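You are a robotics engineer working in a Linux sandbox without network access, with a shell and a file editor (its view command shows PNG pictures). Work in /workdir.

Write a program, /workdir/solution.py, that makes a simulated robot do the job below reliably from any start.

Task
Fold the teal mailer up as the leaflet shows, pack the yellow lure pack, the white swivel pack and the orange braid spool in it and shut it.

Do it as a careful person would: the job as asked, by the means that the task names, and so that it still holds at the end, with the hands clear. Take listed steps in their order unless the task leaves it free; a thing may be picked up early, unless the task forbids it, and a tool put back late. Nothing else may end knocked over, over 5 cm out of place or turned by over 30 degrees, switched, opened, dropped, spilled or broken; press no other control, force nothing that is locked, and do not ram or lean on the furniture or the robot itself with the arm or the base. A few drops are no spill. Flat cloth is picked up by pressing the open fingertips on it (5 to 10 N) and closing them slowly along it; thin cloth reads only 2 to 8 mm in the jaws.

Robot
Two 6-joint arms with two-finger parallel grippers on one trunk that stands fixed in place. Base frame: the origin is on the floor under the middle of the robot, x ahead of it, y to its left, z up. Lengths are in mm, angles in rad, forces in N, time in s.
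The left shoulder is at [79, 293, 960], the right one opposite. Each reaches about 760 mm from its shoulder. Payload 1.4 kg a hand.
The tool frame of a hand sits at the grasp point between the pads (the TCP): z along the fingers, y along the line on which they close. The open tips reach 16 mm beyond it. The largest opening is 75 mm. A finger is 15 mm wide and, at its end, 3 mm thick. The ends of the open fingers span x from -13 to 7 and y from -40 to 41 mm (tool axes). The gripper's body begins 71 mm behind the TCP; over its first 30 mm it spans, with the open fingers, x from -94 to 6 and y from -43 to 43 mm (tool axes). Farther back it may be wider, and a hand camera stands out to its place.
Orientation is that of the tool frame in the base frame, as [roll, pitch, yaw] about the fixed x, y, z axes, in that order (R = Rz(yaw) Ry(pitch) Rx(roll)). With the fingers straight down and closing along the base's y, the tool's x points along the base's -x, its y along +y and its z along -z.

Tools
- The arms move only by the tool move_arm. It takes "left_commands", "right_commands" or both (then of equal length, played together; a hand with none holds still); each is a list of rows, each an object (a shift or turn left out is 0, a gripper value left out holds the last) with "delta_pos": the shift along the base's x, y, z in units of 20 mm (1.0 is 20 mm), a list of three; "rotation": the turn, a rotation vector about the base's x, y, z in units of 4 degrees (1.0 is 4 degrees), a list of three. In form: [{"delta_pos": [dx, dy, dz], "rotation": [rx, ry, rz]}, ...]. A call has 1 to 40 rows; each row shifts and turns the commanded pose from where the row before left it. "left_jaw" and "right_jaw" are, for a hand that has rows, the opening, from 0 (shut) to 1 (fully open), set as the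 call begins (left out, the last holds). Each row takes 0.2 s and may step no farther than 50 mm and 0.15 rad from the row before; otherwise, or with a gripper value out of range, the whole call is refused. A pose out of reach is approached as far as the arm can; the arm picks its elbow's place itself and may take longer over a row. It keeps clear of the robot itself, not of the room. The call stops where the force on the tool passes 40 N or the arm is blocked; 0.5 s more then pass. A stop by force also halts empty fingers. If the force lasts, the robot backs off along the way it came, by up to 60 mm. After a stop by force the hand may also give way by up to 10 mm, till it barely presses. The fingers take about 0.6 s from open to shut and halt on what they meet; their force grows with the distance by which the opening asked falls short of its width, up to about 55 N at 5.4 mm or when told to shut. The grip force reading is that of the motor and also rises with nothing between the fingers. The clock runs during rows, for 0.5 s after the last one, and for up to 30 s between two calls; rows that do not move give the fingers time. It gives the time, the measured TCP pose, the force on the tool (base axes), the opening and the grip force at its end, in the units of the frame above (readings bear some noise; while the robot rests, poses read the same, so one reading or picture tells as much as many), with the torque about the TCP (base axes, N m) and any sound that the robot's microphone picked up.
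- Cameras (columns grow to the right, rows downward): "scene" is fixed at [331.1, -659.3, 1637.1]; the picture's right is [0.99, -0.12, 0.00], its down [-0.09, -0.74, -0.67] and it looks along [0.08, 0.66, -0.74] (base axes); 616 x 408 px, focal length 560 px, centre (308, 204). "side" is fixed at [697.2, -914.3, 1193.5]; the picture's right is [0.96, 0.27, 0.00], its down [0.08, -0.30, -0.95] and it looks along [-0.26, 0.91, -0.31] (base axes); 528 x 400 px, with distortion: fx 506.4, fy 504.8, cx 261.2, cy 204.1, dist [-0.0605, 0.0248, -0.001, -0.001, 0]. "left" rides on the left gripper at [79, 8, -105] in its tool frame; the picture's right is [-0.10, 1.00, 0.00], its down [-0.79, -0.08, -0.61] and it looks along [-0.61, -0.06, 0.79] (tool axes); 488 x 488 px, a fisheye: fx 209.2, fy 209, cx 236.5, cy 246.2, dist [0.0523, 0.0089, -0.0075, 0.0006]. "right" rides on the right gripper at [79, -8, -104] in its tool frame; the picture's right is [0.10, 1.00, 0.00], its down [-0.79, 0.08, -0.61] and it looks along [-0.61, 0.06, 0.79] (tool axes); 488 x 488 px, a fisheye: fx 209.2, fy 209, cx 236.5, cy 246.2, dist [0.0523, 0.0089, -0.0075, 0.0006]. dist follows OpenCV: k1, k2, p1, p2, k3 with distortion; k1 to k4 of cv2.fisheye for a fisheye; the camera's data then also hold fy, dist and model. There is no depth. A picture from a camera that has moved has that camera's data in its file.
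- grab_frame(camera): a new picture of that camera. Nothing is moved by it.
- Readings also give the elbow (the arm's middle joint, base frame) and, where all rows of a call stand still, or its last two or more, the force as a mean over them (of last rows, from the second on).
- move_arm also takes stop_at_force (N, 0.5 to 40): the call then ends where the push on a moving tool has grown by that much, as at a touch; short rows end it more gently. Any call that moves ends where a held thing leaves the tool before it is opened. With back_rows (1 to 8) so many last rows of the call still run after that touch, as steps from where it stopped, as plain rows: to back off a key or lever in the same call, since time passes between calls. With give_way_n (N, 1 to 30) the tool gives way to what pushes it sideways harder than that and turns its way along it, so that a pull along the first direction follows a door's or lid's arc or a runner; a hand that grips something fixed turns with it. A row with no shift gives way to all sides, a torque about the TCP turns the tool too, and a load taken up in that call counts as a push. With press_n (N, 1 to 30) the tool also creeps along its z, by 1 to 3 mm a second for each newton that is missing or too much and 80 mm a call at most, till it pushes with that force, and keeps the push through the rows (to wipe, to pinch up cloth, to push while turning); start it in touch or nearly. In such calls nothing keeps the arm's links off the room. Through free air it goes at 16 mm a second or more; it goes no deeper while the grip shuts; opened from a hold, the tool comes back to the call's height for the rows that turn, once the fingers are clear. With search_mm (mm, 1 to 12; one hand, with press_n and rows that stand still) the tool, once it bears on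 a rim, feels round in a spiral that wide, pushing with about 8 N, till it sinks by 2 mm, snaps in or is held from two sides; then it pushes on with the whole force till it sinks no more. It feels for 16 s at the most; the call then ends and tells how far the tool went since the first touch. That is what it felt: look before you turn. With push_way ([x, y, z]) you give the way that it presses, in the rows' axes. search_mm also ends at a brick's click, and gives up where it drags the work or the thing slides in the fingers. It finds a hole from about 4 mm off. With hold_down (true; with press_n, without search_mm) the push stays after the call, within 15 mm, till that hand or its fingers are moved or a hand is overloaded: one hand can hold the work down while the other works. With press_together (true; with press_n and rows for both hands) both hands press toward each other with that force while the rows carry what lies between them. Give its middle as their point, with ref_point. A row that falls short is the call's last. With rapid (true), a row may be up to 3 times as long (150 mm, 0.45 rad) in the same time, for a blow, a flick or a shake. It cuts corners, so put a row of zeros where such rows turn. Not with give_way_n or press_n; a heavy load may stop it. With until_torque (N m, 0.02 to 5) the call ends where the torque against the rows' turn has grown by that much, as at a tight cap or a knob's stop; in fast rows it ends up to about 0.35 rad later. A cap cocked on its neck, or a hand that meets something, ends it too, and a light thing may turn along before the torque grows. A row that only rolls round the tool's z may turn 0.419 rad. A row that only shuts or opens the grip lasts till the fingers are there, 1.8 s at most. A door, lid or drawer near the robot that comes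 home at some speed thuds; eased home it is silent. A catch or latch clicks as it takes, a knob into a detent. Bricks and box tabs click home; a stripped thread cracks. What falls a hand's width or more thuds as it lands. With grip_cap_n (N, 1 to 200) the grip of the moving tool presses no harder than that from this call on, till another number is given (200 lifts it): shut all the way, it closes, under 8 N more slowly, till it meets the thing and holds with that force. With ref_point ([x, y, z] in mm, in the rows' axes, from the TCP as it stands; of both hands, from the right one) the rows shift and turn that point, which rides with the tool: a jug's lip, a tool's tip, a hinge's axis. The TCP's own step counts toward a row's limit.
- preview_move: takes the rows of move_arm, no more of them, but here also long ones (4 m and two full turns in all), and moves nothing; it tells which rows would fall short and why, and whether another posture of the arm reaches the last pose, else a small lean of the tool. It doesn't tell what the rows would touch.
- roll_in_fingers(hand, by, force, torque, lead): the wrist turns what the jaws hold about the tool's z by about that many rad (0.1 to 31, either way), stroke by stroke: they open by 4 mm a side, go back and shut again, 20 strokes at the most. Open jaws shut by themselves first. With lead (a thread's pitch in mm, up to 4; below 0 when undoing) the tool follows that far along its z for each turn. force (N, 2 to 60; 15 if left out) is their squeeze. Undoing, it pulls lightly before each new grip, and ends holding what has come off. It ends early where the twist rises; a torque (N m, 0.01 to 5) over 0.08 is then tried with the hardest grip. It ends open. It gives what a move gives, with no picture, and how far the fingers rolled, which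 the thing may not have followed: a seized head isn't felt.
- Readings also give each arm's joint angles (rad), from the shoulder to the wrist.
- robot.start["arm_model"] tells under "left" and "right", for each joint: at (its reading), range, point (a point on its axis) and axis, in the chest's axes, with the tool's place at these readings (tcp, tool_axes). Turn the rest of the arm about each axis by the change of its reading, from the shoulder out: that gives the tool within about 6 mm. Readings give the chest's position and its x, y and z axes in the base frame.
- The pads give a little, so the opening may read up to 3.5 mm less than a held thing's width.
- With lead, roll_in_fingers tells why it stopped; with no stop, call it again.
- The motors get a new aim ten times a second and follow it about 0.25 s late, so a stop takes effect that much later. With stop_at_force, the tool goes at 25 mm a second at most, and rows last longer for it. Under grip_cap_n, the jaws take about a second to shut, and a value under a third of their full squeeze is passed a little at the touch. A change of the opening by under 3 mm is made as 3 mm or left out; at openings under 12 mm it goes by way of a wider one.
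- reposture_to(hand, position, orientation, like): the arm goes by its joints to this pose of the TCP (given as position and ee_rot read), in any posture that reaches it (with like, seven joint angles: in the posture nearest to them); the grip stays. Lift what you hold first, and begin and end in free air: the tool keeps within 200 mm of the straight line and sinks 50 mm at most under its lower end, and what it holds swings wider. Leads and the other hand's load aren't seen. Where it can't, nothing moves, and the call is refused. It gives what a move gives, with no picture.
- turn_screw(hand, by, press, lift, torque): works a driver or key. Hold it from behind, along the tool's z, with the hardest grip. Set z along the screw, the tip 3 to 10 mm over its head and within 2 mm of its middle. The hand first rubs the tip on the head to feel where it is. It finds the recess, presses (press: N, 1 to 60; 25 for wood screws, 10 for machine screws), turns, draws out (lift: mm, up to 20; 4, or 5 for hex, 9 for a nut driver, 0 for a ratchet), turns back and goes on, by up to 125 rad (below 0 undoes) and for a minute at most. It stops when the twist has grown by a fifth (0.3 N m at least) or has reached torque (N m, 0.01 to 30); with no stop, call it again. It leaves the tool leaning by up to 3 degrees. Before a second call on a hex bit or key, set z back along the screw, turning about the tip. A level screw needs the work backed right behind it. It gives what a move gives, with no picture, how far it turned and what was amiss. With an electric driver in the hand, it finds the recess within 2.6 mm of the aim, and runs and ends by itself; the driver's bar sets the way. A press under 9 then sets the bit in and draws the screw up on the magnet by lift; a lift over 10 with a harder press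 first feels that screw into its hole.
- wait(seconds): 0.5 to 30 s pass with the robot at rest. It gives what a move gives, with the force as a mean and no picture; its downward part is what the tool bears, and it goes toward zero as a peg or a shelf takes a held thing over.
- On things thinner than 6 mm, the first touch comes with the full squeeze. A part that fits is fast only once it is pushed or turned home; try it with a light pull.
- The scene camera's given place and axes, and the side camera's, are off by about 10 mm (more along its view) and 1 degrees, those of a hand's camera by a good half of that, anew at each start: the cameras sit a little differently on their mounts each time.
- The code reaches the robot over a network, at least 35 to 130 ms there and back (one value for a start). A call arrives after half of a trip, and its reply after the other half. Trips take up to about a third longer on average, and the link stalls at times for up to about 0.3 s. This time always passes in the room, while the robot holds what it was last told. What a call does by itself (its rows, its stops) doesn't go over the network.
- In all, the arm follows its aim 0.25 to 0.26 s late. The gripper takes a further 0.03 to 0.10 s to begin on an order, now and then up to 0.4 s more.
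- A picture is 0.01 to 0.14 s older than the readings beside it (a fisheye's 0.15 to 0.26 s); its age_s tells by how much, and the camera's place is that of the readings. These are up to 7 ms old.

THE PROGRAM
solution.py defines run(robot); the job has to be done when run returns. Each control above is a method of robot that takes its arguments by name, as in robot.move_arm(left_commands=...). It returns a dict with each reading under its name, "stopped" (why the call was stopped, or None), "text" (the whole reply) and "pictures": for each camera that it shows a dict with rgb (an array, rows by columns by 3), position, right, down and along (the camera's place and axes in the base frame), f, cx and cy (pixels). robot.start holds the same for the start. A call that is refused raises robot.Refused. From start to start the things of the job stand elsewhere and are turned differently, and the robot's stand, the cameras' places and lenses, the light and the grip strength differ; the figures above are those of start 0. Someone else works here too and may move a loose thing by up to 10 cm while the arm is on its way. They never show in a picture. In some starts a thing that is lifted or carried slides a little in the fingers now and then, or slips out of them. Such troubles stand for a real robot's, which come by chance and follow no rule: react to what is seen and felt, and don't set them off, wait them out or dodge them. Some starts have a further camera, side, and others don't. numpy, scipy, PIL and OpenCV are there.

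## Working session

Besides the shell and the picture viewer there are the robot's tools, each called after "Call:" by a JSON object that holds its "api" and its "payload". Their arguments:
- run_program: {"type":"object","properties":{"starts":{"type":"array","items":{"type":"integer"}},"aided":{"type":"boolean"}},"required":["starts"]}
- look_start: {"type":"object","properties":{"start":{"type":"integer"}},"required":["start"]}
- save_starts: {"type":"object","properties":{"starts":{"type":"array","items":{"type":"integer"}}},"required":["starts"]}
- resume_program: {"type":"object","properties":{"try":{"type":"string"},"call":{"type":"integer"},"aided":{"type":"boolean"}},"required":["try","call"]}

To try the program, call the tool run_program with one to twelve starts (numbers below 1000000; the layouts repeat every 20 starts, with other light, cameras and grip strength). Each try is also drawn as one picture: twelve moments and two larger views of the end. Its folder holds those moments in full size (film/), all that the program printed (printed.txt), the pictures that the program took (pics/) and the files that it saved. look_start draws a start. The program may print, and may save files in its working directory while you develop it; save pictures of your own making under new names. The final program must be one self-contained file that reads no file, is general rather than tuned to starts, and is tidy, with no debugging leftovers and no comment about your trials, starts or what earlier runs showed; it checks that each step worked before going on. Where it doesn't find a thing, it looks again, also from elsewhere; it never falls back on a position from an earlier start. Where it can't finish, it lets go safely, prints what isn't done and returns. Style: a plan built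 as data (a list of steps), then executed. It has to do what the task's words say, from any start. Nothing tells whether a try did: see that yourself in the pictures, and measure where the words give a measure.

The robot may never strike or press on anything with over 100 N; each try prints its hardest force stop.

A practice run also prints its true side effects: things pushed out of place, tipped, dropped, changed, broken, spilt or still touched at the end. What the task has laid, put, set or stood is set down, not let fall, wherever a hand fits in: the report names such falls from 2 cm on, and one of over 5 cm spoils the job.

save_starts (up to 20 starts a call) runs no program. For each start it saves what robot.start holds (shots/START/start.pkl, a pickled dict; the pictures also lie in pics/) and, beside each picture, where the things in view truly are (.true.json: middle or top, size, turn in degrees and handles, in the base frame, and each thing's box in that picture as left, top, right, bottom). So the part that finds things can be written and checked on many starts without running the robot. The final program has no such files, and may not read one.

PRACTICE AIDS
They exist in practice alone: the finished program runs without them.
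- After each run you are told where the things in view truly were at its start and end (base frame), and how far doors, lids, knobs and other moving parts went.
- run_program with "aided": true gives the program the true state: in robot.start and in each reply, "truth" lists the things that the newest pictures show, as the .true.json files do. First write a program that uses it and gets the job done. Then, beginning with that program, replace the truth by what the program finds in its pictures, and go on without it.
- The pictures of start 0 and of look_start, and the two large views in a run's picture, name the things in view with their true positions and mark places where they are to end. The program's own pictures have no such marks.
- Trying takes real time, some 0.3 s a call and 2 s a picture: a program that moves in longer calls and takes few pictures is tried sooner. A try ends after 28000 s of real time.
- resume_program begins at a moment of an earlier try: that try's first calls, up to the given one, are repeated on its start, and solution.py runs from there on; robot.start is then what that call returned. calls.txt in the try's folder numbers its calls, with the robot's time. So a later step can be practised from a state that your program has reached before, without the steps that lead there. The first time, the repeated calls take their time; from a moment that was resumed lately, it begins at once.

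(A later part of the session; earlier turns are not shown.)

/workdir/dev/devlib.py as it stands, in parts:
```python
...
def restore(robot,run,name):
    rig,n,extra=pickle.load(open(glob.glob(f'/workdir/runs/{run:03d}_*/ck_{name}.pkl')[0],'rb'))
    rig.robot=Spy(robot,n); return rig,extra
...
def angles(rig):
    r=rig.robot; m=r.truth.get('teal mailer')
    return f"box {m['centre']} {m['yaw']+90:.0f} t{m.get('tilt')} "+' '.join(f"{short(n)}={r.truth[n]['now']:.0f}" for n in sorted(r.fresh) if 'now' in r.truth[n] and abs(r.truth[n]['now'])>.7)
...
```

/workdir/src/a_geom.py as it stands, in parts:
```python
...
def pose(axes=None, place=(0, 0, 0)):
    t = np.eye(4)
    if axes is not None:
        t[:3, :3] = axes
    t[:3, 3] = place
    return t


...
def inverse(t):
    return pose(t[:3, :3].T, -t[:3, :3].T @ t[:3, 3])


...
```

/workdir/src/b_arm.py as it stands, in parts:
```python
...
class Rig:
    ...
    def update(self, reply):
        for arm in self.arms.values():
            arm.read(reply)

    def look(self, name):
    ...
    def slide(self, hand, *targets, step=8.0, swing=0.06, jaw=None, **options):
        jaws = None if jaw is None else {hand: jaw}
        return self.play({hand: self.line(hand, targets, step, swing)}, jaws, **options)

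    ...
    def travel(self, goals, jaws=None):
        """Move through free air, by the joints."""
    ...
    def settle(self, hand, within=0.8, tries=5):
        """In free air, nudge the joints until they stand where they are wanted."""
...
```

Call:
{"api": "resume_program", "payload": {"try": "007_start8", "call": 71, "aided": true}}

```text
start 8: the program ran to its end; ended at 182 s after 63 calls; force stops 0; side effects: order is still touched; picture: runs/008_start8/film.png
truly, at the start (base frame, mm): teal mailer middle [347.0, 160.0, 741.0], turned -90.0 degrees; yellow lure pack middle [494.0, -191.0, 762.0], turned -89.0 degrees; teal mailer inside top [351.0, 160.0, 743.0], turned -90.0 degrees; white swivel pack middle [354.0, -203.0, 761.0], turned -89.0 degrees; orange braid spool middle [426.0, -172.0, 761.0], turned -89.0 degrees; teal mailer right inner wall middle [348.0, -27.0, 741.0], turned to 0.0 degrees (shut 90.0, open 0.0); teal mailer front wall middle [264.0, 160.0, 741.0], turned to 0.0 degrees (shut 90.0, open 0.0); teal mailer right wall top middle [348.0, 5.0, 741.0], turned to 0.0 degrees (shut 90.0, open 0.0); order board middle [426.0, -192.0, 746.0], turned -89.0 degrees; teal mailer right front ear middle [266.0, 46.0, 741.0], turned to -0.0 degrees (shut 90.0, open 0.0); teal mailer right outer wall middle [348.0, 37.0, 741.0], turned to -0.0 degrees (shut 90.0, open 0.0); teal mailer back wall middle [430.0, 160.0, 741.0], turned to -0.0 degrees (shut 90.0, open 0.0); teal mailer left front ear middle [265.0, 273.0, 741.0], turned to -0.0 degrees (shut 90.0, open 0.0); teal mailer left outer wall middle [347.0, 282.0, 741.0], turned to -0.0 degrees (shut 90.0, open 0.0); teal mailer right back ear middle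 [429.0, 47.0, 741.0], turned to 0.0 degrees (shut 90.0, open 0.0); teal mailer left wall top middle [346.0, 315.0, 741.0], turned to 0.0 degrees (shut 90.0, open 0.0)
truly, at the end (base frame, mm): teal mailer middle [348.0, 160.0, 741.0], turned -90.0 degrees; yellow lure pack middle [494.0, -191.0, 762.0], turned -89.0 degrees; teal mailer inside top [352.0, 160.0, 743.0], turned -90.0 degrees; white swivel pack middle [354.0, -203.0, 761.0], turned -89.0 degrees; orange braid spool middle [426.0, -172.0, 761.0], turned -89.0 degrees; teal mailer left inner wall middle [347.0, 347.0, 742.0], turned to 0.1 degrees (shut 90.0, open 0.0); teal mailer right outer wall middle [348.0, 37.0, 741.0], turned to 0.0 degrees (shut 90.0, open 0.0); teal mailer back wall middle [431.0, 160.0, 741.0], turned to 0.0 degrees (shut 90.0, open 0.0); teal mailer front wall middle [265.0, 160.0, 742.0], turned to 0.0 degrees (shut 90.0, open 0.0); teal mailer left wall top middle [347.0, 315.0, 742.0], turned to 0.3 degrees (shut 90.0, open 0.0); teal mailer right back ear middle [429.0, 47.0, 742.0], turned to 0.0 degrees (shut 90.0, open 0.0); teal mailer right front ear middle [266.0, 46.0, 742.0], turned to 0.0 degrees (shut 90.0, open 0.0); teal mailer right wall top middle [348.0, 5.0, 742.0], turned to -0.0 degrees (shut 90.0, open 0.0); teal mailer left outer wall middle [347.0, 282.0, 742.0], turned to 0.4 degrees (shut 90.0, open 0.0); teal mailer right inner wall middle [348.0, -27.0, 742.0], turned to -0.0 degrees (shut 90.0, open 0.0); teal mailer left back ear middle [429.0, 274.0, 742.0], turned to 0.0 degrees (shut 90.0, open 0.0)
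truly, parts that move: teal mailer right inner wall turns from 90 (shut) to 0 (open) degrees: 0 at the start, 0 to 0 on the way, -0 at the end; teal mailer front wall turns from 90 (shut) to 0 (open) degrees: 0 at the start, 0 to 0 on the way, 0 at the end; teal mailer right wall top turns from 90 (shut) to 0 (open) degrees: 0 at the start, 0 to 0 on the way, -0 at the end; teal mailer right front ear turns from 90 (shut) to 0 (open) degrees: -0 at the start, -0 to -0 on the way, 0 at the end; teal mailer right outer wall turns from 90 (shut) to 0 (open) degrees: -0 at the start, -0 to -0 on the way, 0 at the end; teal mailer back wall turns from 90 (shut) to 0 (open) degrees: -0 at the start, -0 to -0 on the way, 0 at the end; teal mailer left front ear turns from 90 (shut) to 0 (open) degrees: -0 at the start, -0 to -0 on the way, 0 at the end; teal mailer left outer wall turns from 90 (shut) to 0 (open) degrees: -0 at the start, -0 to 8.2 on the way, 0.4 at the end
hold [-0.9 -1.7  6.9]
0 226 -2 [ -1.1 226.3  -1.3] [-0.1  0.2  1.6] box [347.0, 160.0, 741.0] 0 t0 
0 218 -2 [ -0.8 223.9  -1.3] [1.1 1.2 0.1] box [347.0, 160.0, 741.0] 0 t0 
0 212 -2 [ -0.2 218.5  -1.3] [2.4 2.  0.6] box [347.0, 160.0, 741.0] 0 t0 
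0 206 -2 [  0.5 215.4  -1.1] [1.  3.  0.5] box [347.0, 160.0, 741.0] 0 t0 
0 200 -2 [  1.  214.9  -1. ] [ 0.5  3.7 -1.2] box [347.0, 160.0, 741.0] 0 t0 
0 200 4 [ -0.5 214.4   3.2] [-0.7  4.2 -1.8] box [347.0, 160.0, 741.0] 0 t0 LIW=1 LOW=1 LWT=1
0 200 12 [  0.2 213.6  11.8] [ 0.4  3.7 -0.8] box [347.0, 160.0, 741.0] 0 t0 LIW=3 LOW=3 LWT=3
0 198 20 [ -0.4 212.1  19.4] [-0.5  3.6 -1.3] box [347.0, 160.0, 741.0] 0 t0 LIW=4 LOW=5 LWT=5
0 196 30 [  0.1 209.9  29.5] [-0.5  3.4 -1.2] box [347.0, 160.0, 741.0] 0 t0 LIW=6 LOW=8 LWT=7
box [347.0, 160.0, 741.0] 0 t0 
25 226 -2 [ -2.8 224.4  -0.6] [-0.1  0.2  4.5] box [347.0, 160.0, 741.0] 0 t0 
25 218 -2 [ -1.2 221.5  -0.7] [ 1.7  1.6 -0.3] box [347.0, 160.0, 741.0] 0 t0 
25 212 -2 [ -0.6 215.4  -1. ] [0.9 3.7 0.8] box [347.0, 160.0, 741.0] 0 t0 
25 206 -2 [  0.4 214.8  -0.7] [0.3 5.  0.9] box [347.0, 160.0, 741.0] 0 t0 
25 200 -2 [ -0.5 214.5  -0.8] [0.8 6.1 1.8] box [347.0, 160.0, 741.0] 0 t0 
25 200 4 [  0.6 214.7   0.5] [-0.7  4.4 -0.8] box [347.0, 160.0, 741.0] 0 t0 
25 200 12 [ -0.8 200.5  10.5] [-1.7  0.1 -1. ] box [347.0, 160.0, 741.0] 0 t0 LOW=1
25 198 20 [ -0.9 198.7  19.5] [ 0.8  0.  -1.3] box [347.0, 160.0, 741.0] 0 t0 LOW=1
25 196 30 [ -1.9 196.7  28.9] [-1.1  1.  -0.3] box [347.0, 160.0, 741.0] 0 t0 LOW=1
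box [347.0, 160.0, 741.0] 0 t0 LOW=1
45 226 -2 [ -0.7 226.4   0.3] [-1.5 -0.9  1.3] box [347.0, 160.0, 741.0] 0 t0 LOW=1
45 218 -2 [ -2.7 218.4  -0.1] [ 1.3  1.9 -0.9] box [347.0, 160.0, 741.0] 0 t0 LOW=1
45 212 -2 [ -2. 215.  -0.] [ 1.2  3.3 -1.1] box [347.0, 160.0, 741.0] 0 t0 LOW=1
45 206 -2 [ -2.  214.5  -0.1] [-0.4  7.1  0.3] box [347.0, 160.0, 741.0] 0 t0 
45 200 -2 [ -1.8 213.9   0.2] [0.7 7.7 1.4] box [347.0, 160.0, 741.0] 0 t0 
45 200 4 [ -1.4 213.8   0.6] [ 0.6  5.7 -1.1] box [347.0, 160.0, 741.0] 0 t0 LOW=1
45 200 12 [ -1.9 199.7  11. ] [ 1.8  1.  -2. ] box [348.0, 160.0, 741.0] 0 t0 
45 198 20 [ -1.4 198.6  20. ] [ 2.   1.5 -2.4] box [348.0, 160.0, 741.0] 0 t0 
45 196 30 [ -1.8 196.   29.7] [ 0.6  2.2 -1.3] box [348.0, 160.0, 741.0] 0 t0 
box [348.0, 160.0, 741.0] 0 t0
```

```bash
cd /workdir; cat > solution.py <<'E'
import sys; sys.path.insert(0,'/workdir/dev')
from devlib import *
def run(robot):
    rig,ex=restore(robot,7,'cal'); B=ex['B']; B=B@pose(place=[0,0,-1.5])
    def T(p,along,cam): return B@pose(aim(along,cam),p)
    L=rig.arms['left']; Rr=rig.arms['right']
    al=[0,.6,-1]
    rig.travel({'right':T([35,-75,60],al,-Y)},{'right':0})
    rig.slide('right',T([35,-75,10],al,-Y)); rig.settle('right'); rig.slide('right',T([35,-75,-6],al,-Y)); print('hold',Rr.force)
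    v=60
    rig.travel({'left':T([-124,v,60],-Z,Y)},{'left':0}); rig.slide('left',T([-124,v,8],-Z,Y)); rig.settle('left'); rig.look('left')
    rig.slide('left',T([-124,v,-2],-Z,Y),T([-102,v,-2],-Z,Y),step=4)
    def arc(a,r,off=0):
        a=np.radians(a); return T([-54-r*np.cos(a)+off,v,1.5+r*np.sin(a)],-Z,Y)
    for a in (5,10,20,30,45):
        rig.slide('left',arc(a,55,8),step=4); print(a,(inverse(B)@L.tip())[:3,3],L.force,angles(rig))
    last=45
    for goal in (60,90,110,130,150):
        rig.slide('left',*[arc(a,45,-4) for a in range(last,goal+1,5)],step=4); print('at',goal,(inverse(B)@L.tip())[:3,3],L.force,angles(rig))
        rig.look('scene'); rig.look('left')
        last=max(10,goal-80)
        rig.slide('left',*[arc(a,48,-10) for a in range(goal,last-1,-10)],step=8); print('  off',angles(rig))
        rig.update(rig.robot.wait(seconds=5)); print('  5s',angles(rig))
    rig.update(rig.robot.wait(seconds=30)); print('  30s',angles(rig))
    rig.update(rig.robot.wait(seconds=30)); print('  60s',angles(rig))
E
```

```text
(no output)
```

Call:
{"api": "resume_program", "payload": {"try": "007_start8", "call": 71, "aided": true}}

```text
start 8: the program ran to its end; ended at 273 s after 46 calls; force stops 0; side effects: order is still touched; picture: runs/009_start8/film.png
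truly, at the start (base frame, mm): teal mailer middle [347.0, 160.0, 741.0], turned -90.0 degrees; yellow lure pack middle [494.0, -191.0, 762.0], turned -89.0 degrees; teal mailer inside top [351.0, 160.0, 743.0], turned -90.0 degrees; white swivel pack middle [354.0, -203.0, 761.0], turned -89.0 degrees; orange braid spool middle [426.0, -172.0, 761.0], turned -89.0 degrees; teal mailer right inner wall middle [348.0, -27.0, 741.0], turned to 0.0 degrees (shut 90.0, open 0.0); teal mailer front wall middle [264.0, 160.0, 741.0], turned to 0.0 degrees (shut 90.0, open 0.0); teal mailer right wall top middle [348.0, 5.0, 741.0], turned to 0.0 degrees (shut 90.0, open 0.0); order board middle [426.0, -192.0, 746.0], turned -89.0 degrees; teal mailer right front ear middle [266.0, 46.0, 741.0], turned to -0.0 degrees (shut 90.0, open 0.0); teal mailer right outer wall middle [348.0, 37.0, 741.0], turned to -0.0 degrees (shut 90.0, open 0.0); teal mailer back wall middle [430.0, 160.0, 741.0], turned to -0.0 degrees (shut 90.0, open 0.0); teal mailer left front ear middle [265.0, 273.0, 741.0], turned to -0.0 degrees (shut 90.0, open 0.0); teal mailer left outer wall middle [347.0, 282.0, 741.0], turned to -0.0 degrees (shut 90.0, open 0.0); teal mailer right back ear middle [429.0, 47.0, 741.0], turned to 0.0 degrees (shut 90.0, open 0.0); teal mailer left wall top middle [346.0, 315.0, 741.0], turned to 0.0 degrees (shut 90.0, open 0.0)
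truly, at the end (base frame, mm): teal mailer middle [348.0, 162.0, 741.0], turned -89.0 degrees; yellow lure pack middle [494.0, -191.0, 762.0], turned -89.0 degrees; teal mailer inside top [352.0, 162.0, 743.0], turned -89.0 degrees; white swivel pack middle [354.0, -203.0, 761.0], turned -89.0 degrees; orange braid spool middle [426.0, -172.0, 761.0], turned -89.0 degrees; teal mailer right back ear middle [431.0, 49.0, 742.0], turned to 0.0 degrees (shut 90.0, open 0.0); teal mailer right outer wall middle [349.0, 40.0, 742.0], turned to 0.0 degrees (shut 90.0, open 0.0); teal mailer front wall middle [266.0, 161.0, 742.0], turned to -0.0 degrees (shut 90.0, open 0.0); teal mailer right wall top middle [350.0, 7.0, 742.0], turned to -0.0 degrees (shut 90.0, open 0.0); teal mailer left front ear middle [266.0, 275.0, 742.0], turned to -0.0 degrees (shut 90.0, open 0.0); teal mailer back wall middle [432.0, 163.0, 741.0], turned to 0.0 degrees (shut 90.0, open 0.0); teal mailer right inner wall middle [350.0, -25.0, 742.0], turned to -0.0 degrees (shut 90.0, open 0.0); teal mailer left outer wall middle [347.0, 285.0, 742.0], turned to -0.0 degrees (shut 90.0, open 0.0); teal mailer right front ear middle [268.0, 48.0, 741.0], turned to 0.0 degrees (shut 90.0, open 0.0); teal mailer right lid wing middle [514.0, 60.0, 741.0], turned to 0.0 degrees (shut 90.0, open 0.0); teal mailer left wall top middle [347.0, 317.0, 742.0], turned to -0.0 degrees (shut 90.0, open 0.0)
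truly, parts that move: teal mailer right inner wall turns from 90 (shut) to 0 (open) degrees: 0 at the start, 0 to 0 on the way, -0 at the end; teal mailer front wall turns from 90 (shut) to 0 (open) degrees: 0 at the start, 0 to 0 on the way, -0 at the end; teal mailer right wall top turns from 90 (shut) to 0 (open) degrees: 0 at the start, 0 to 0 on the way, -0 at the end; teal mailer right front ear turns from 90 (shut) to 0 (open) degrees: -0 at the start, -0 to -0 on the way, 0 at the end; teal mailer right outer wall turns from 90 (shut) to 0 (open) degrees: -0 at the start, -0 to -0 on the way, 0 at the end; teal mailer back wall turns from 90 (shut) to 0 (open) degrees: -0 at the start, -0 to -0 on the way, 0 at the end; teal mailer left front ear turns from 90 (shut) to 0 (open) degrees: -0 at the start, -0 to -0 on the way, -0 at the end; teal mailer left outer wall turns from 90 (shut) to 0 (open) degrees: -0 at the start, -0 to -0 on the way, -0 at the end
hold [-1.5 -1.   7. ]
The arm was stopped: ["left hand out of reach, approached as far as the arm can: row 14 (row 14: the arm would meet the robot's body; short by 3.0 mm and 0.017 rad)"]
5 [-101.9   55.8    6.7] [ 0.5 -1.2 -1.2] box [347.0, 160.0, 741.0] 0 t0 
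10 [-98.8  55.9  10.2] [-0.1 -0.4 -0.7] box [347.0, 160.0, 741.0] 0 t0 
20 [-96.8  55.7  19.9] [-0.3 -0.1 -1.8] box [347.0, 160.0, 741.0] 0 t0 
30 [-92.9  56.4  27.6] [-0.5  0.2 -2.2] box [347.0, 160.0, 741.0] 0 t0 
45 [-83.2  56.2  39.6] [ 0.8 -0.2 -0.9] box [347.0, 160.0, 741.0] 0 t0 
at 60 [-78.3  56.5  41. ] [-1.6 -0.3 -0.2] box [347.0, 160.0, 741.0] 0 t0 
  off box [347.0, 160.0, 741.0] 0 t0 
  5s box [347.0, 161.0, 741.0] 0 t0 
at 90 [-56.   57.6  46.7] [-1.4  0.3  0.2] box [347.0, 161.0, 741.0] 0 t0 
  off box [348.0, 161.0, 741.0] 0 t0 
  5s box [348.0, 161.0, 741.0] 0 t0 
at 110 [-39.4  56.9  43.8] [-1.6  1.  -0.1] box [348.0, 161.0, 741.0] 0 t0 
  off box [348.0, 161.0, 741.0] 0 t0 
  5s box [348.0, 161.0, 741.0] 0 t0 
at 130 [-25.9  56.7  36.1] [-1.3  0.2 -0.1] box [348.0, 161.0, 741.0] 0 t0 
  off box [348.0, 161.0, 741.0] 0 t0 
  5s box [348.0, 161.0, 741.0] 0 t0 
at 150 [-18.6  57.8  24.1] [-1.8  0.9  0.4] box [348.0, 161.0, 741.0] 0 t0 
  off box [348.0, 161.0, 741.0] 0 t0 
  5s box [348.0, 161.0, 741.0] 0 t0 
  30s box [348.0, 162.0, 741.0] 0 t0 
  60s box [348.0, 162.0, 741.0] 1 t0
```

```bash
cd /workdir; ls; ls runs | tail -5; wc -l src/*.py dev/*.py; cat solution.py
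```

```text
dev
pics
runs
shots
solution.py
src
start0
tmp
006_start6
006_start8
007_start8
008_start8
009_start8
  156 src/a_geom.py
  248 src/b_arm.py
  155 src/c_blank.py
  122 src/d_calib.py
   31 dev/base.py
   27 dev/cam.py
   33 dev/devlib.py
   33 dev/kin.py
   19 dev/mont.py
  824 total
import sys; sys.path.insert(0,'/workdir/dev')
from devlib import *
def run(robot):
    rig,ex=restore(robot,7,'cal'); B=ex['B']; B=B@pose(place=[0,0,-1.5])
    def T(p,along,cam): return B@pose(aim(along,cam),p)
    L=rig.arms['left']; Rr=rig.arms['right']
    al=[0,.6,-1]
    rig.travel({'right':T([35,-75,60],al,-Y)},{'right':0})
    rig.slide('right',T([35,-75,10],al,-Y)); rig.settle('right'); rig.slide('right',T([35,-75,-6],al,-Y)); print('hold',Rr.force)
    v=60
    rig.travel({'left':T([-124,v,60],-Z,Y)},{'left':0}); rig.slide('left',T([-124,v,8],-Z,Y)); rig.settle('left'); rig.look('left')
    rig.slide('left',T([-124,v,-2],-Z,Y),T([-102,v,-2],-Z,Y),step=4)
    def arc(a,r,off=0):
        a=np.radians(a); return T([-54-r*np.cos(a)+off,v,1.5+r*np.sin(a)],-Z,Y)
    for a in (5,10,20,30,45):
        rig.slide('left',arc(a,55,8),step=4); print(a,(inverse(B)@L.tip())[:3,3],L.force,angles(rig))
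    last=45
    for goal in (60,90,110,130,150):
        rig.slide('left',*[arc(a,45,-4) for a in range(last,goal+1,5)],step=4); print('at',goal,(inverse(B)@L.tip())[:3,3],L.force,angles(rig))
        rig.look('scene'); rig.look('left')
        last=max(10,goal-80)
        rig.slide('left',*[arc(a,48,-10) for a in range(goal,last-1,-10)],step=8); print('  off',angles(rig))
        rig.update(rig.robot.wait(seconds=5)); print('  5s',angles(rig))
    rig.update(rig.robot.wait(seconds=30)); print('  30s',angles(rig))
    rig.update(rig.robot.wait(seconds=30)); print('  60s',angles(rig))
```

```bash
cd /workdir; cat src/a_geom.py src/b_arm.py
```

```text
import cv2
import numpy as np
from scipy.ndimage import map_coordinates
from scipy.optimize import least_squares
from scipy.spatial.transform import Rotation
from scipy.stats import qmc

HANDS = ("left", "right")
X, Y, Z = np.eye(3)


class Trouble(Exception):
    """A step that did not work and cannot be mended."""


# ---------------------------------------------------------------- geometry

def unit(v):
    v = np.asarray(v, float)
    return v / np.linalg.norm(v)


def skew(v):
    return np.array([[0, -v[2], v[1]], [v[2], 0, -v[0]], [-v[1], v[0], 0]], float)


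def rotation(vector):
    angle = np.linalg.norm(vector)
    if angle < 1e-12:
        return np.eye(3)
    k = skew(vector) / angle
    return np.eye(3) + np.sin(angle) * k + (1 - np.cos(angle)) * k @ k


def turn(axis, degrees):
    return rotation(np.asarray(axis, float) * np.radians(degrees))


def rotvec(matrix):
    return Rotation.from_matrix(matrix).as_rotvec()


def pose(axes=None, place=(0, 0, 0)):
    t = np.eye(4)
    if axes is not None:
        t[:3, :3] = axes
    t[:3, 3] = place
    return t


def small_pose(six):
    return pose(rotation(six[3:]), six[:3])


def inverse(t):
    return pose(t[:3, :3].T, -t[:3, :3].T @ t[:3, 3])


def apply(t, points):
    return np.asarray(points, float) @ t[:3, :3].T + t[:3, 3]


def about(point, axes):
    """The motion that turns by these axes about a point."""
    point = np.asarray(point, float)
    return pose(axes, point - axes @ point)


def gap(a, b):
    """Shift and turn from pose a to pose b, in the base's axes."""
    return np.r_[b[:3, 3] - a[:3, 3], rotvec(b[:3, :3] @ a[:3, :3].T)]


def between(a, b, share):
    step = gap(a, b) * share
    return pose(rotation(step[3:]) @ a[:3, :3], a[:3, 3] + step[:3])


def aim(along, camera_side):
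    """Tool axes with the fingers along one way and the camera toward another."""
    z = unit(along)
    x = unit(np.asarray(camera_side, float) - z * np.dot(camera_side, z))
    return np.c_[x, np.cross(z, x), z]


def heading(degrees):
    return turn(Z, degrees)[:, 0]


def yaw_of(t):
    return np.degrees(np.arctan2(t[1, 0], t[0, 0]))


def wrap(degrees):
    return (degrees + 180) % 360 - 180


# ---------------------------------------------------------------- pictures

class View:
    """A picture with its lens and the place that it was taken from."""

    def __init__(self, name, data):
        self.name = name
        self.rgb = np.asarray(data["rgb"])
        self.focal = np.array([data["f"], data.get("fy", data["f"])])
        self.centre = np.array([data["cx"], data["cy"]]) - 0.5
        self.model = data.get("model")
        self.dist = np.asarray(data.get("dist", np.zeros(5)), float)
        u, _, v = np.linalg.svd(np.c_[data["right"], data["down"], data["along"]])
        self.given = pose(u @ v, data["position"])
        self.pose = self.given
        self.hands = {}
        colour = self.rgb.astype(np.float32)
        red, green, blue = cv2.split(colour)
        self.tealness = (green + blue - 2 * red) / (red + green + blue + 30)
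        self.teal_level = green + blue - red

    def pixels(self, points):
        """Pixels of points given in the camera's own frame."""
        x, y, z = np.moveaxis(np.asarray(points, float), -1, 0)
        k = self.dist
        if self.model == "fisheye":
            r = np.hypot(x, y) + 1e-9
            t = np.minimum(np.arctan2(r, z), 1.75)
            s = t * (1 + t**2 * (k[0] + t**2 * (k[1] + t**2 * (k[2] + t**2 * k[3])))) / r
            x, y = x * s, y * s
        else:
            z = np.maximum(z, 1e-3)
            x, y = x / z, y / z
            r2 = np.minimum(x * x + y * y, 1.5)
            g = 1 + r2 * (k[0] + r2 * (k[1] + r2 * k[4]))
            x, y = (x * g + 2 * k[2] * x * y + k[3] * (r2 + 2 * x * x),
                    y * g + k[2] * (r2 + 2 * y * y) + 2 * k[3] * x * y)
        return np.stack([x, y], -1) * self.focal + self.centre

    def project(self, points, camera=None):
        return self.pixels(apply(inverse(self.pose if camera is None else camera), points))

    def inside(self, px, margin=3):
        h, w = self.rgb.shape[:2]
        ok = (px >= margin).all(-1) & (px[..., 0] < w - 1 - margin) & (px[..., 1] < h - 1 - margin)
        if self.model == "fisheye":
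            ok &= np.linalg.norm(px - self.centre, axis=-1) < 1.16 * self.focal[0] - margin
        return ok

    def from_above(self, image, low, high, height, cell):
        """The image laid onto a level plane, and where that plane is in view."""
        xs, ys = (np.arange(a, b, cell) for a, b in zip(low, high))
        grid = np.dstack([*np.meshgrid(xs, ys), np.full((len(ys), len(xs)), height)])
        px = self.project(grid).astype(np.float32)
        return cv2.remap(image, px[..., 0], px[..., 1], cv2.INTER_LINEAR), self.inside(px)


def sample(image, px):
    return map_coordinates(image, [px[..., 1], px[..., 0]], order=1, mode="nearest")
from a_geom import *
# ---------------------------------------------------------------- arms

JOINTS = [0, 1, 3, 4, 5, 6]
TIP = np.array([0.0, 0.0, 16.0])        # middle of the fingers' end, tool frame
OPENING = 75.0
STIFFNESS = np.array([80, 80, 80, 10, 10, 10.0])        # N m / rad
FRICTION = np.array([6, 2, 12, 11, 13, 13.5]) * 1e-3    # rad that a joint trails its aim
FRICTION_PER_LOAD = np.array([0, 2.0, 0, 0, 0, 0]) * 1e-3
SAG = np.array([0, 0.7, 0.7, 3.7, 1.7, 0]) * 1e-3       # rad / N m, beyond the motors
HANG = np.array([0, 0, 0, 2.9, 2.0, 0]) * 1e-3          # rad of play that the load takes up
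SLACK = np.array([2.7, 1.1, 0.2, 0.4, 1.5, 1.2]) * 1e-3  # rad of play that motion takes up
LINK_MASSES = (1.5, 1.0, 0.45, 0.4, 0.7)


class Arm:
    """Kinematics of one arm: as its motors read, and as it truly stands."""

    def __init__(self, name, start):
        model = start["arm_model"][name]
        chest = np.array(start["chest position"])
        self.name = name
        self.home = np.array(model["at"])[JOINTS]
        self.limits = np.array(model["range"])[JOINTS]
        self.points = np.array(model["point"])[JOINTS] + chest
        self.axes = np.array([unit(model["axis"][j]) for j in JOINTS])
        self.skews = [skew(a) for a in self.axes]
        u, _, v = np.linalg.svd(np.array(model["tool_axes"]).T)
        self.tool = pose(u @ v, model["tcp"] + chest)
        self.lens = inverse(self.tool) @ View(name, start["pictures"][name]).given
        self.offsets = np.zeros(6)
        self.mount = np.eye(4)
        self.stand = np.eye(4)
        self.read(start)
        self.wanted = self.q.copy()
        self.lean = np.zeros(6)
        self.trim = np.zeros(6)
        self.commanded = self.chain(self.home)[0]

    def read(self, reply):
        self.q = np.array(reply[self.name + "_joint angles"])[JOINTS]
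        self.width = reply[self.name + "_gripper_width"]
        self.force = np.array(reply[self.name + "_ft_force"])
        read = Rotation.from_euler("xyz", reply[self.name + "_ee_rot"]).as_matrix()
        self.reading = pose(read, reply[self.name + "_position"])

    def chain(self, q):
        """The tool's pose and the joints' points and axes at these angles."""
        r, t = np.eye(3), np.zeros(3)
        points, axes = np.empty((6, 3)), np.empty((6, 3))
        for j, (k, angle) in enumerate(zip(self.skews, q - self.home)):
            points[j], axes[j] = r @ self.points[j] + t, r @ self.axes[j]
            r = r @ (np.eye(3) + np.sin(angle) * k + (1 - np.cos(angle)) * k @ k)
            t = points[j] - r @ self.points[j]
        return pose(r, t) @ self.tool, points, axes

    def load(self, q):
        """Torque of the arm's own weight on each joint."""
        tool, p, axes = self.chain(q)
        centres = [(p[1] + p[2]) / 2, (p[2] + p[3]) / 2, (p[3] + p[4]) / 2, p[5],
                   apply(tool, [-44, 0, -95])]
        torque, moment, mass = np.zeros(6), np.zeros(3), 0.0
        for j in range(5, 0, -1):
            moment = moment + LINK_MASSES[j - 1] * centres[j - 1]
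            mass += LINK_MASSES[j - 1]
            lever = (moment - mass * p[j]) * 9.81e-3
            torque[j] = axes[j, 1] * lever[0] - axes[j, 0] * lever[1]
        return torque

    def droop(self, q, lean=0.0):
        load = self.load(q)
        return SAG * load + HANG * np.tanh(load / 0.1) - SLACK * lean

    def tip(self, q=None):
        """True pose of the fingers' end."""
        angles = self.q + self.droop(self.q, self.lean) if q is None else q + self.droop(q)
        return self.stand @ self.chain(angles + self.offsets)[0] @ pose(place=TIP)

    def camera(self, tip):
        return tip @ pose(place=-TIP) @ self.lens @ self.mount

    def jacobian(self, q):
        tool, points, axes = self.chain(q)
        tip = tool @ pose(place=TIP)
        return tip, np.vstack([np.cross(axes, tip[:3, 3] - points).T, axes.T])

    def solve(self, target, seed=None, margin=0.05):
        """Motor angles that truly put the fingers' end at the target, or None."""
        scale = np.array([200, 200, 200, 1, 1, 1.0])
        low, high = (self.limits + self.offsets[:, None] + [margin, -margin]).T
        low[2] = max(low[2], 0.4)
        q = (self.wanted if seed is None else seed) + self.offsets
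        target = inverse(self.stand) @ target
        for _ in range(40):
            tip, jac = self.jacobian(q)
            error, jac = gap(tip, target) / scale, jac / scale[:, None]
            if np.abs(error).max() < 2e-4:
                return q - self.offsets - self.droop(q - self.offsets)
            step = jac.T @ np.linalg.solve(jac @ jac.T + 1e-4 * np.eye(6), error)
            q, before = np.clip(q + step * min(1, 0.5 / np.abs(step).max()), low, high), q
            if np.abs(q - before).max() < 1e-5:
                break
        return None

    def seed(self, target):
        """A plain elbow-up posture toward the target."""
        dx, dy = target[:2, 3] - self.points[0, :2]
        bearing = np.arctan2(dy, dx) * self.axes[0, 2]
        return np.array([bearing, 0.7, 1.4, 0.9, 1.57, 0.0])

    def reach(self, target, margin=0.05):
        for seed in (self.seed(target), self.wanted):
            q = self.solve(target, seed, margin)
            if q is not None:
                return q
        return None

    def order(self, q, push):
        """The pose to command so that the joints come to q and the tip pushes so."""
        self.lean = np.clip(self.lean + (q - self.wanted) / 1.5e-3, -1, 1)
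        self.wanted = q
        drag = FRICTION + FRICTION_PER_LOAD * np.abs(self.load(q))
        spring = self.jacobian(q)[1][:3].T @ push / 1e3 / STIFFNESS
        aim_at = q + drag * self.lean + self.trim + spring
        return self.chain(np.clip(aim_at, *(self.limits + [0.01, -0.01]).T))[0]


class Rig:
    """Both arms and the cameras, in terms of where the fingers' ends truly are."""

    def __init__(self, robot):
        self.robot = robot
        self.arms = {h: Arm(h, robot.start) for h in HANDS}
        self.push = {h: np.zeros(3) for h in HANDS}
        self.fixed = {name: np.eye(4) for name in robot.start["pictures"] if name not in HANDS}

    def update(self, reply):
        for arm in self.arms.values():
            arm.read(reply)

    def look(self, name):
        view = View(name, self.robot.grab_frame(camera=name)["pictures"][name])
        view.hands = {h: (arm.tip(), arm.width) for h, arm in self.arms.items()}
        if name in HANDS:
            arm = self.arms[name]
            view.pose = arm.camera(arm.tip())
            view.joints = arm.q + arm.droop(arm.q, arm.lean)
        else:
            view.pose = self.fixed[name] @ view.given
        return view

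    def play(self, paths, jaws=None, **options):
        """Send one row for each joint waypoint; False if the call ended early."""
        count = max(len(p) for p in paths.values())
        steps = {h: [] for h in paths}
        for i in range(count):
            goals = {h: self.arms[h].order(p[min(i, len(p) - 1)], self.push[h])
                     for h, p in paths.items()}
            gaps = {h: gap(self.arms[h].commanded, goals[h]) for h in paths}
            parts = max(int(max(np.linalg.norm(g[:3]) / 48, np.linalg.norm(g[3:]) / 0.145)) + 1
                        for g in gaps.values())
            for h in paths:
                steps[h] += [gaps[h] / parts] * parts
                self.arms[h].commanded = goals[h]
        total = len(next(iter(steps.values())))
        for first in range(0, total, 40):
            call = dict(options)
            for h in paths:
                call[h + "_commands"] = [
                    {"delta_pos": (s[:3] / 20).tolist(), "rotation": (s[3:] / np.radians(4)).tolist()}
                    for s in steps[h][first:first + 40]]
            for h, width in (jaws or {}).items():
                call[h + "_jaw"] = float(np.clip(width / OPENING, 0, 1))
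            reply = self.robot.move_arm(**call)
            self.update(reply)
            if reply["stopped"] or "out of reach" in reply["text"]:
                self.resync(paths, reply)
                return False
        return True

    def resync(self, hands, reply):
        print("The arm was stopped:", reply["stopped"] or [x for x in reply["text"].split("\n") if "out of reach" in x])
        for h in hands:
            arm = self.arms[h]
            arm.commanded, arm.wanted = arm.reading, arm.q.copy()
            arm.lean, self.push[h] = np.zeros(6), np.zeros(3)

    def line(self, hand, targets, step=8.0, swing=0.06):
        """Joint waypoints along straight lines through the targets."""
        arm = self.arms[hand]
        q, path = arm.wanted, []
        here = arm.tip(q)
        for target in targets:
            g = gap(here, target)
            count = int(max(np.linalg.norm(g[:3]) / step, np.linalg.norm(g[3:]) / swing)) + 1
            for i in range(1, count + 1):
                q = arm.solve(between(here, target, i / count), q, 0.02)
                if q is None:
                    raise Trouble(f"the {hand} hand cannot reach {target[:3, 3].round()}")
                path.append(q)
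            here = target
        return path

    def slide(self, hand, *targets, step=8.0, swing=0.06, jaw=None, **options):
        jaws = None if jaw is None else {hand: jaw}
        return self.play({hand: self.line(hand, targets, step, swing)}, jaws, **options)

    def swing(self, hand, q, step=35.0):
        """Joint waypoints on a straight line in joint space."""
        arm = self.arms[hand]
        far = np.linalg.norm(gap(arm.tip(arm.wanted), arm.tip(q))[:3])
        count = int(max(far / step, np.linalg.norm(q - arm.wanted) / 0.12)) + 2
        return list(np.linspace(arm.wanted, q, count + 1)[1:])

    def travel(self, goals, jaws=None):
        """Move through free air, by the joints."""
        paths = {}
        for h, goal in goals.items():
            q = self.arms[h].reach(goal)
            if q is None:
                raise Trouble(f"the {h} hand cannot reach {goal[:3, 3].round()}")
            paths[h] = self.swing(h, q)
        return self.play(paths, jaws)

    def hold(self, *hands, rows=1, jaws=None, **options):
        return self.play({h: [self.arms[h].wanted] * rows for h in hands}, jaws, **options)

    def miss(self, hand):
        """How far the fingers' end is from where it is wanted."""
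        arm = self.arms[hand]
        return gap(arm.tip(arm.wanted), arm.tip(arm.q))[:3]

    def settle(self, hand, within=0.8, tries=5):
        """In free air, nudge the joints until they stand where they are wanted."""
        arm = self.arms[hand]
        for _ in range(tries):
            error = arm.wanted - arm.q
            if np.linalg.norm(self.miss(hand)) < within and np.abs(error).max() < 0.01:
                break
            lever = np.linalg.norm(arm.jacobian(arm.q)[1][:3], axis=0)
            off = np.abs(error) * lever > within / 2
            behind = off & (error * arm.lean > 0.5 * np.abs(error))
            arm.trim = np.clip(arm.trim + np.where(behind, error, 0), -0.012, 0.012)
            past = off & ~behind
            arm.trim = np.where(past, 0.5 * arm.trim, arm.trim)
            arm.lean = np.where(past, 0.85 * np.sign(error), arm.lean)
            self.hold(hand)
        return self.miss(hand)
```

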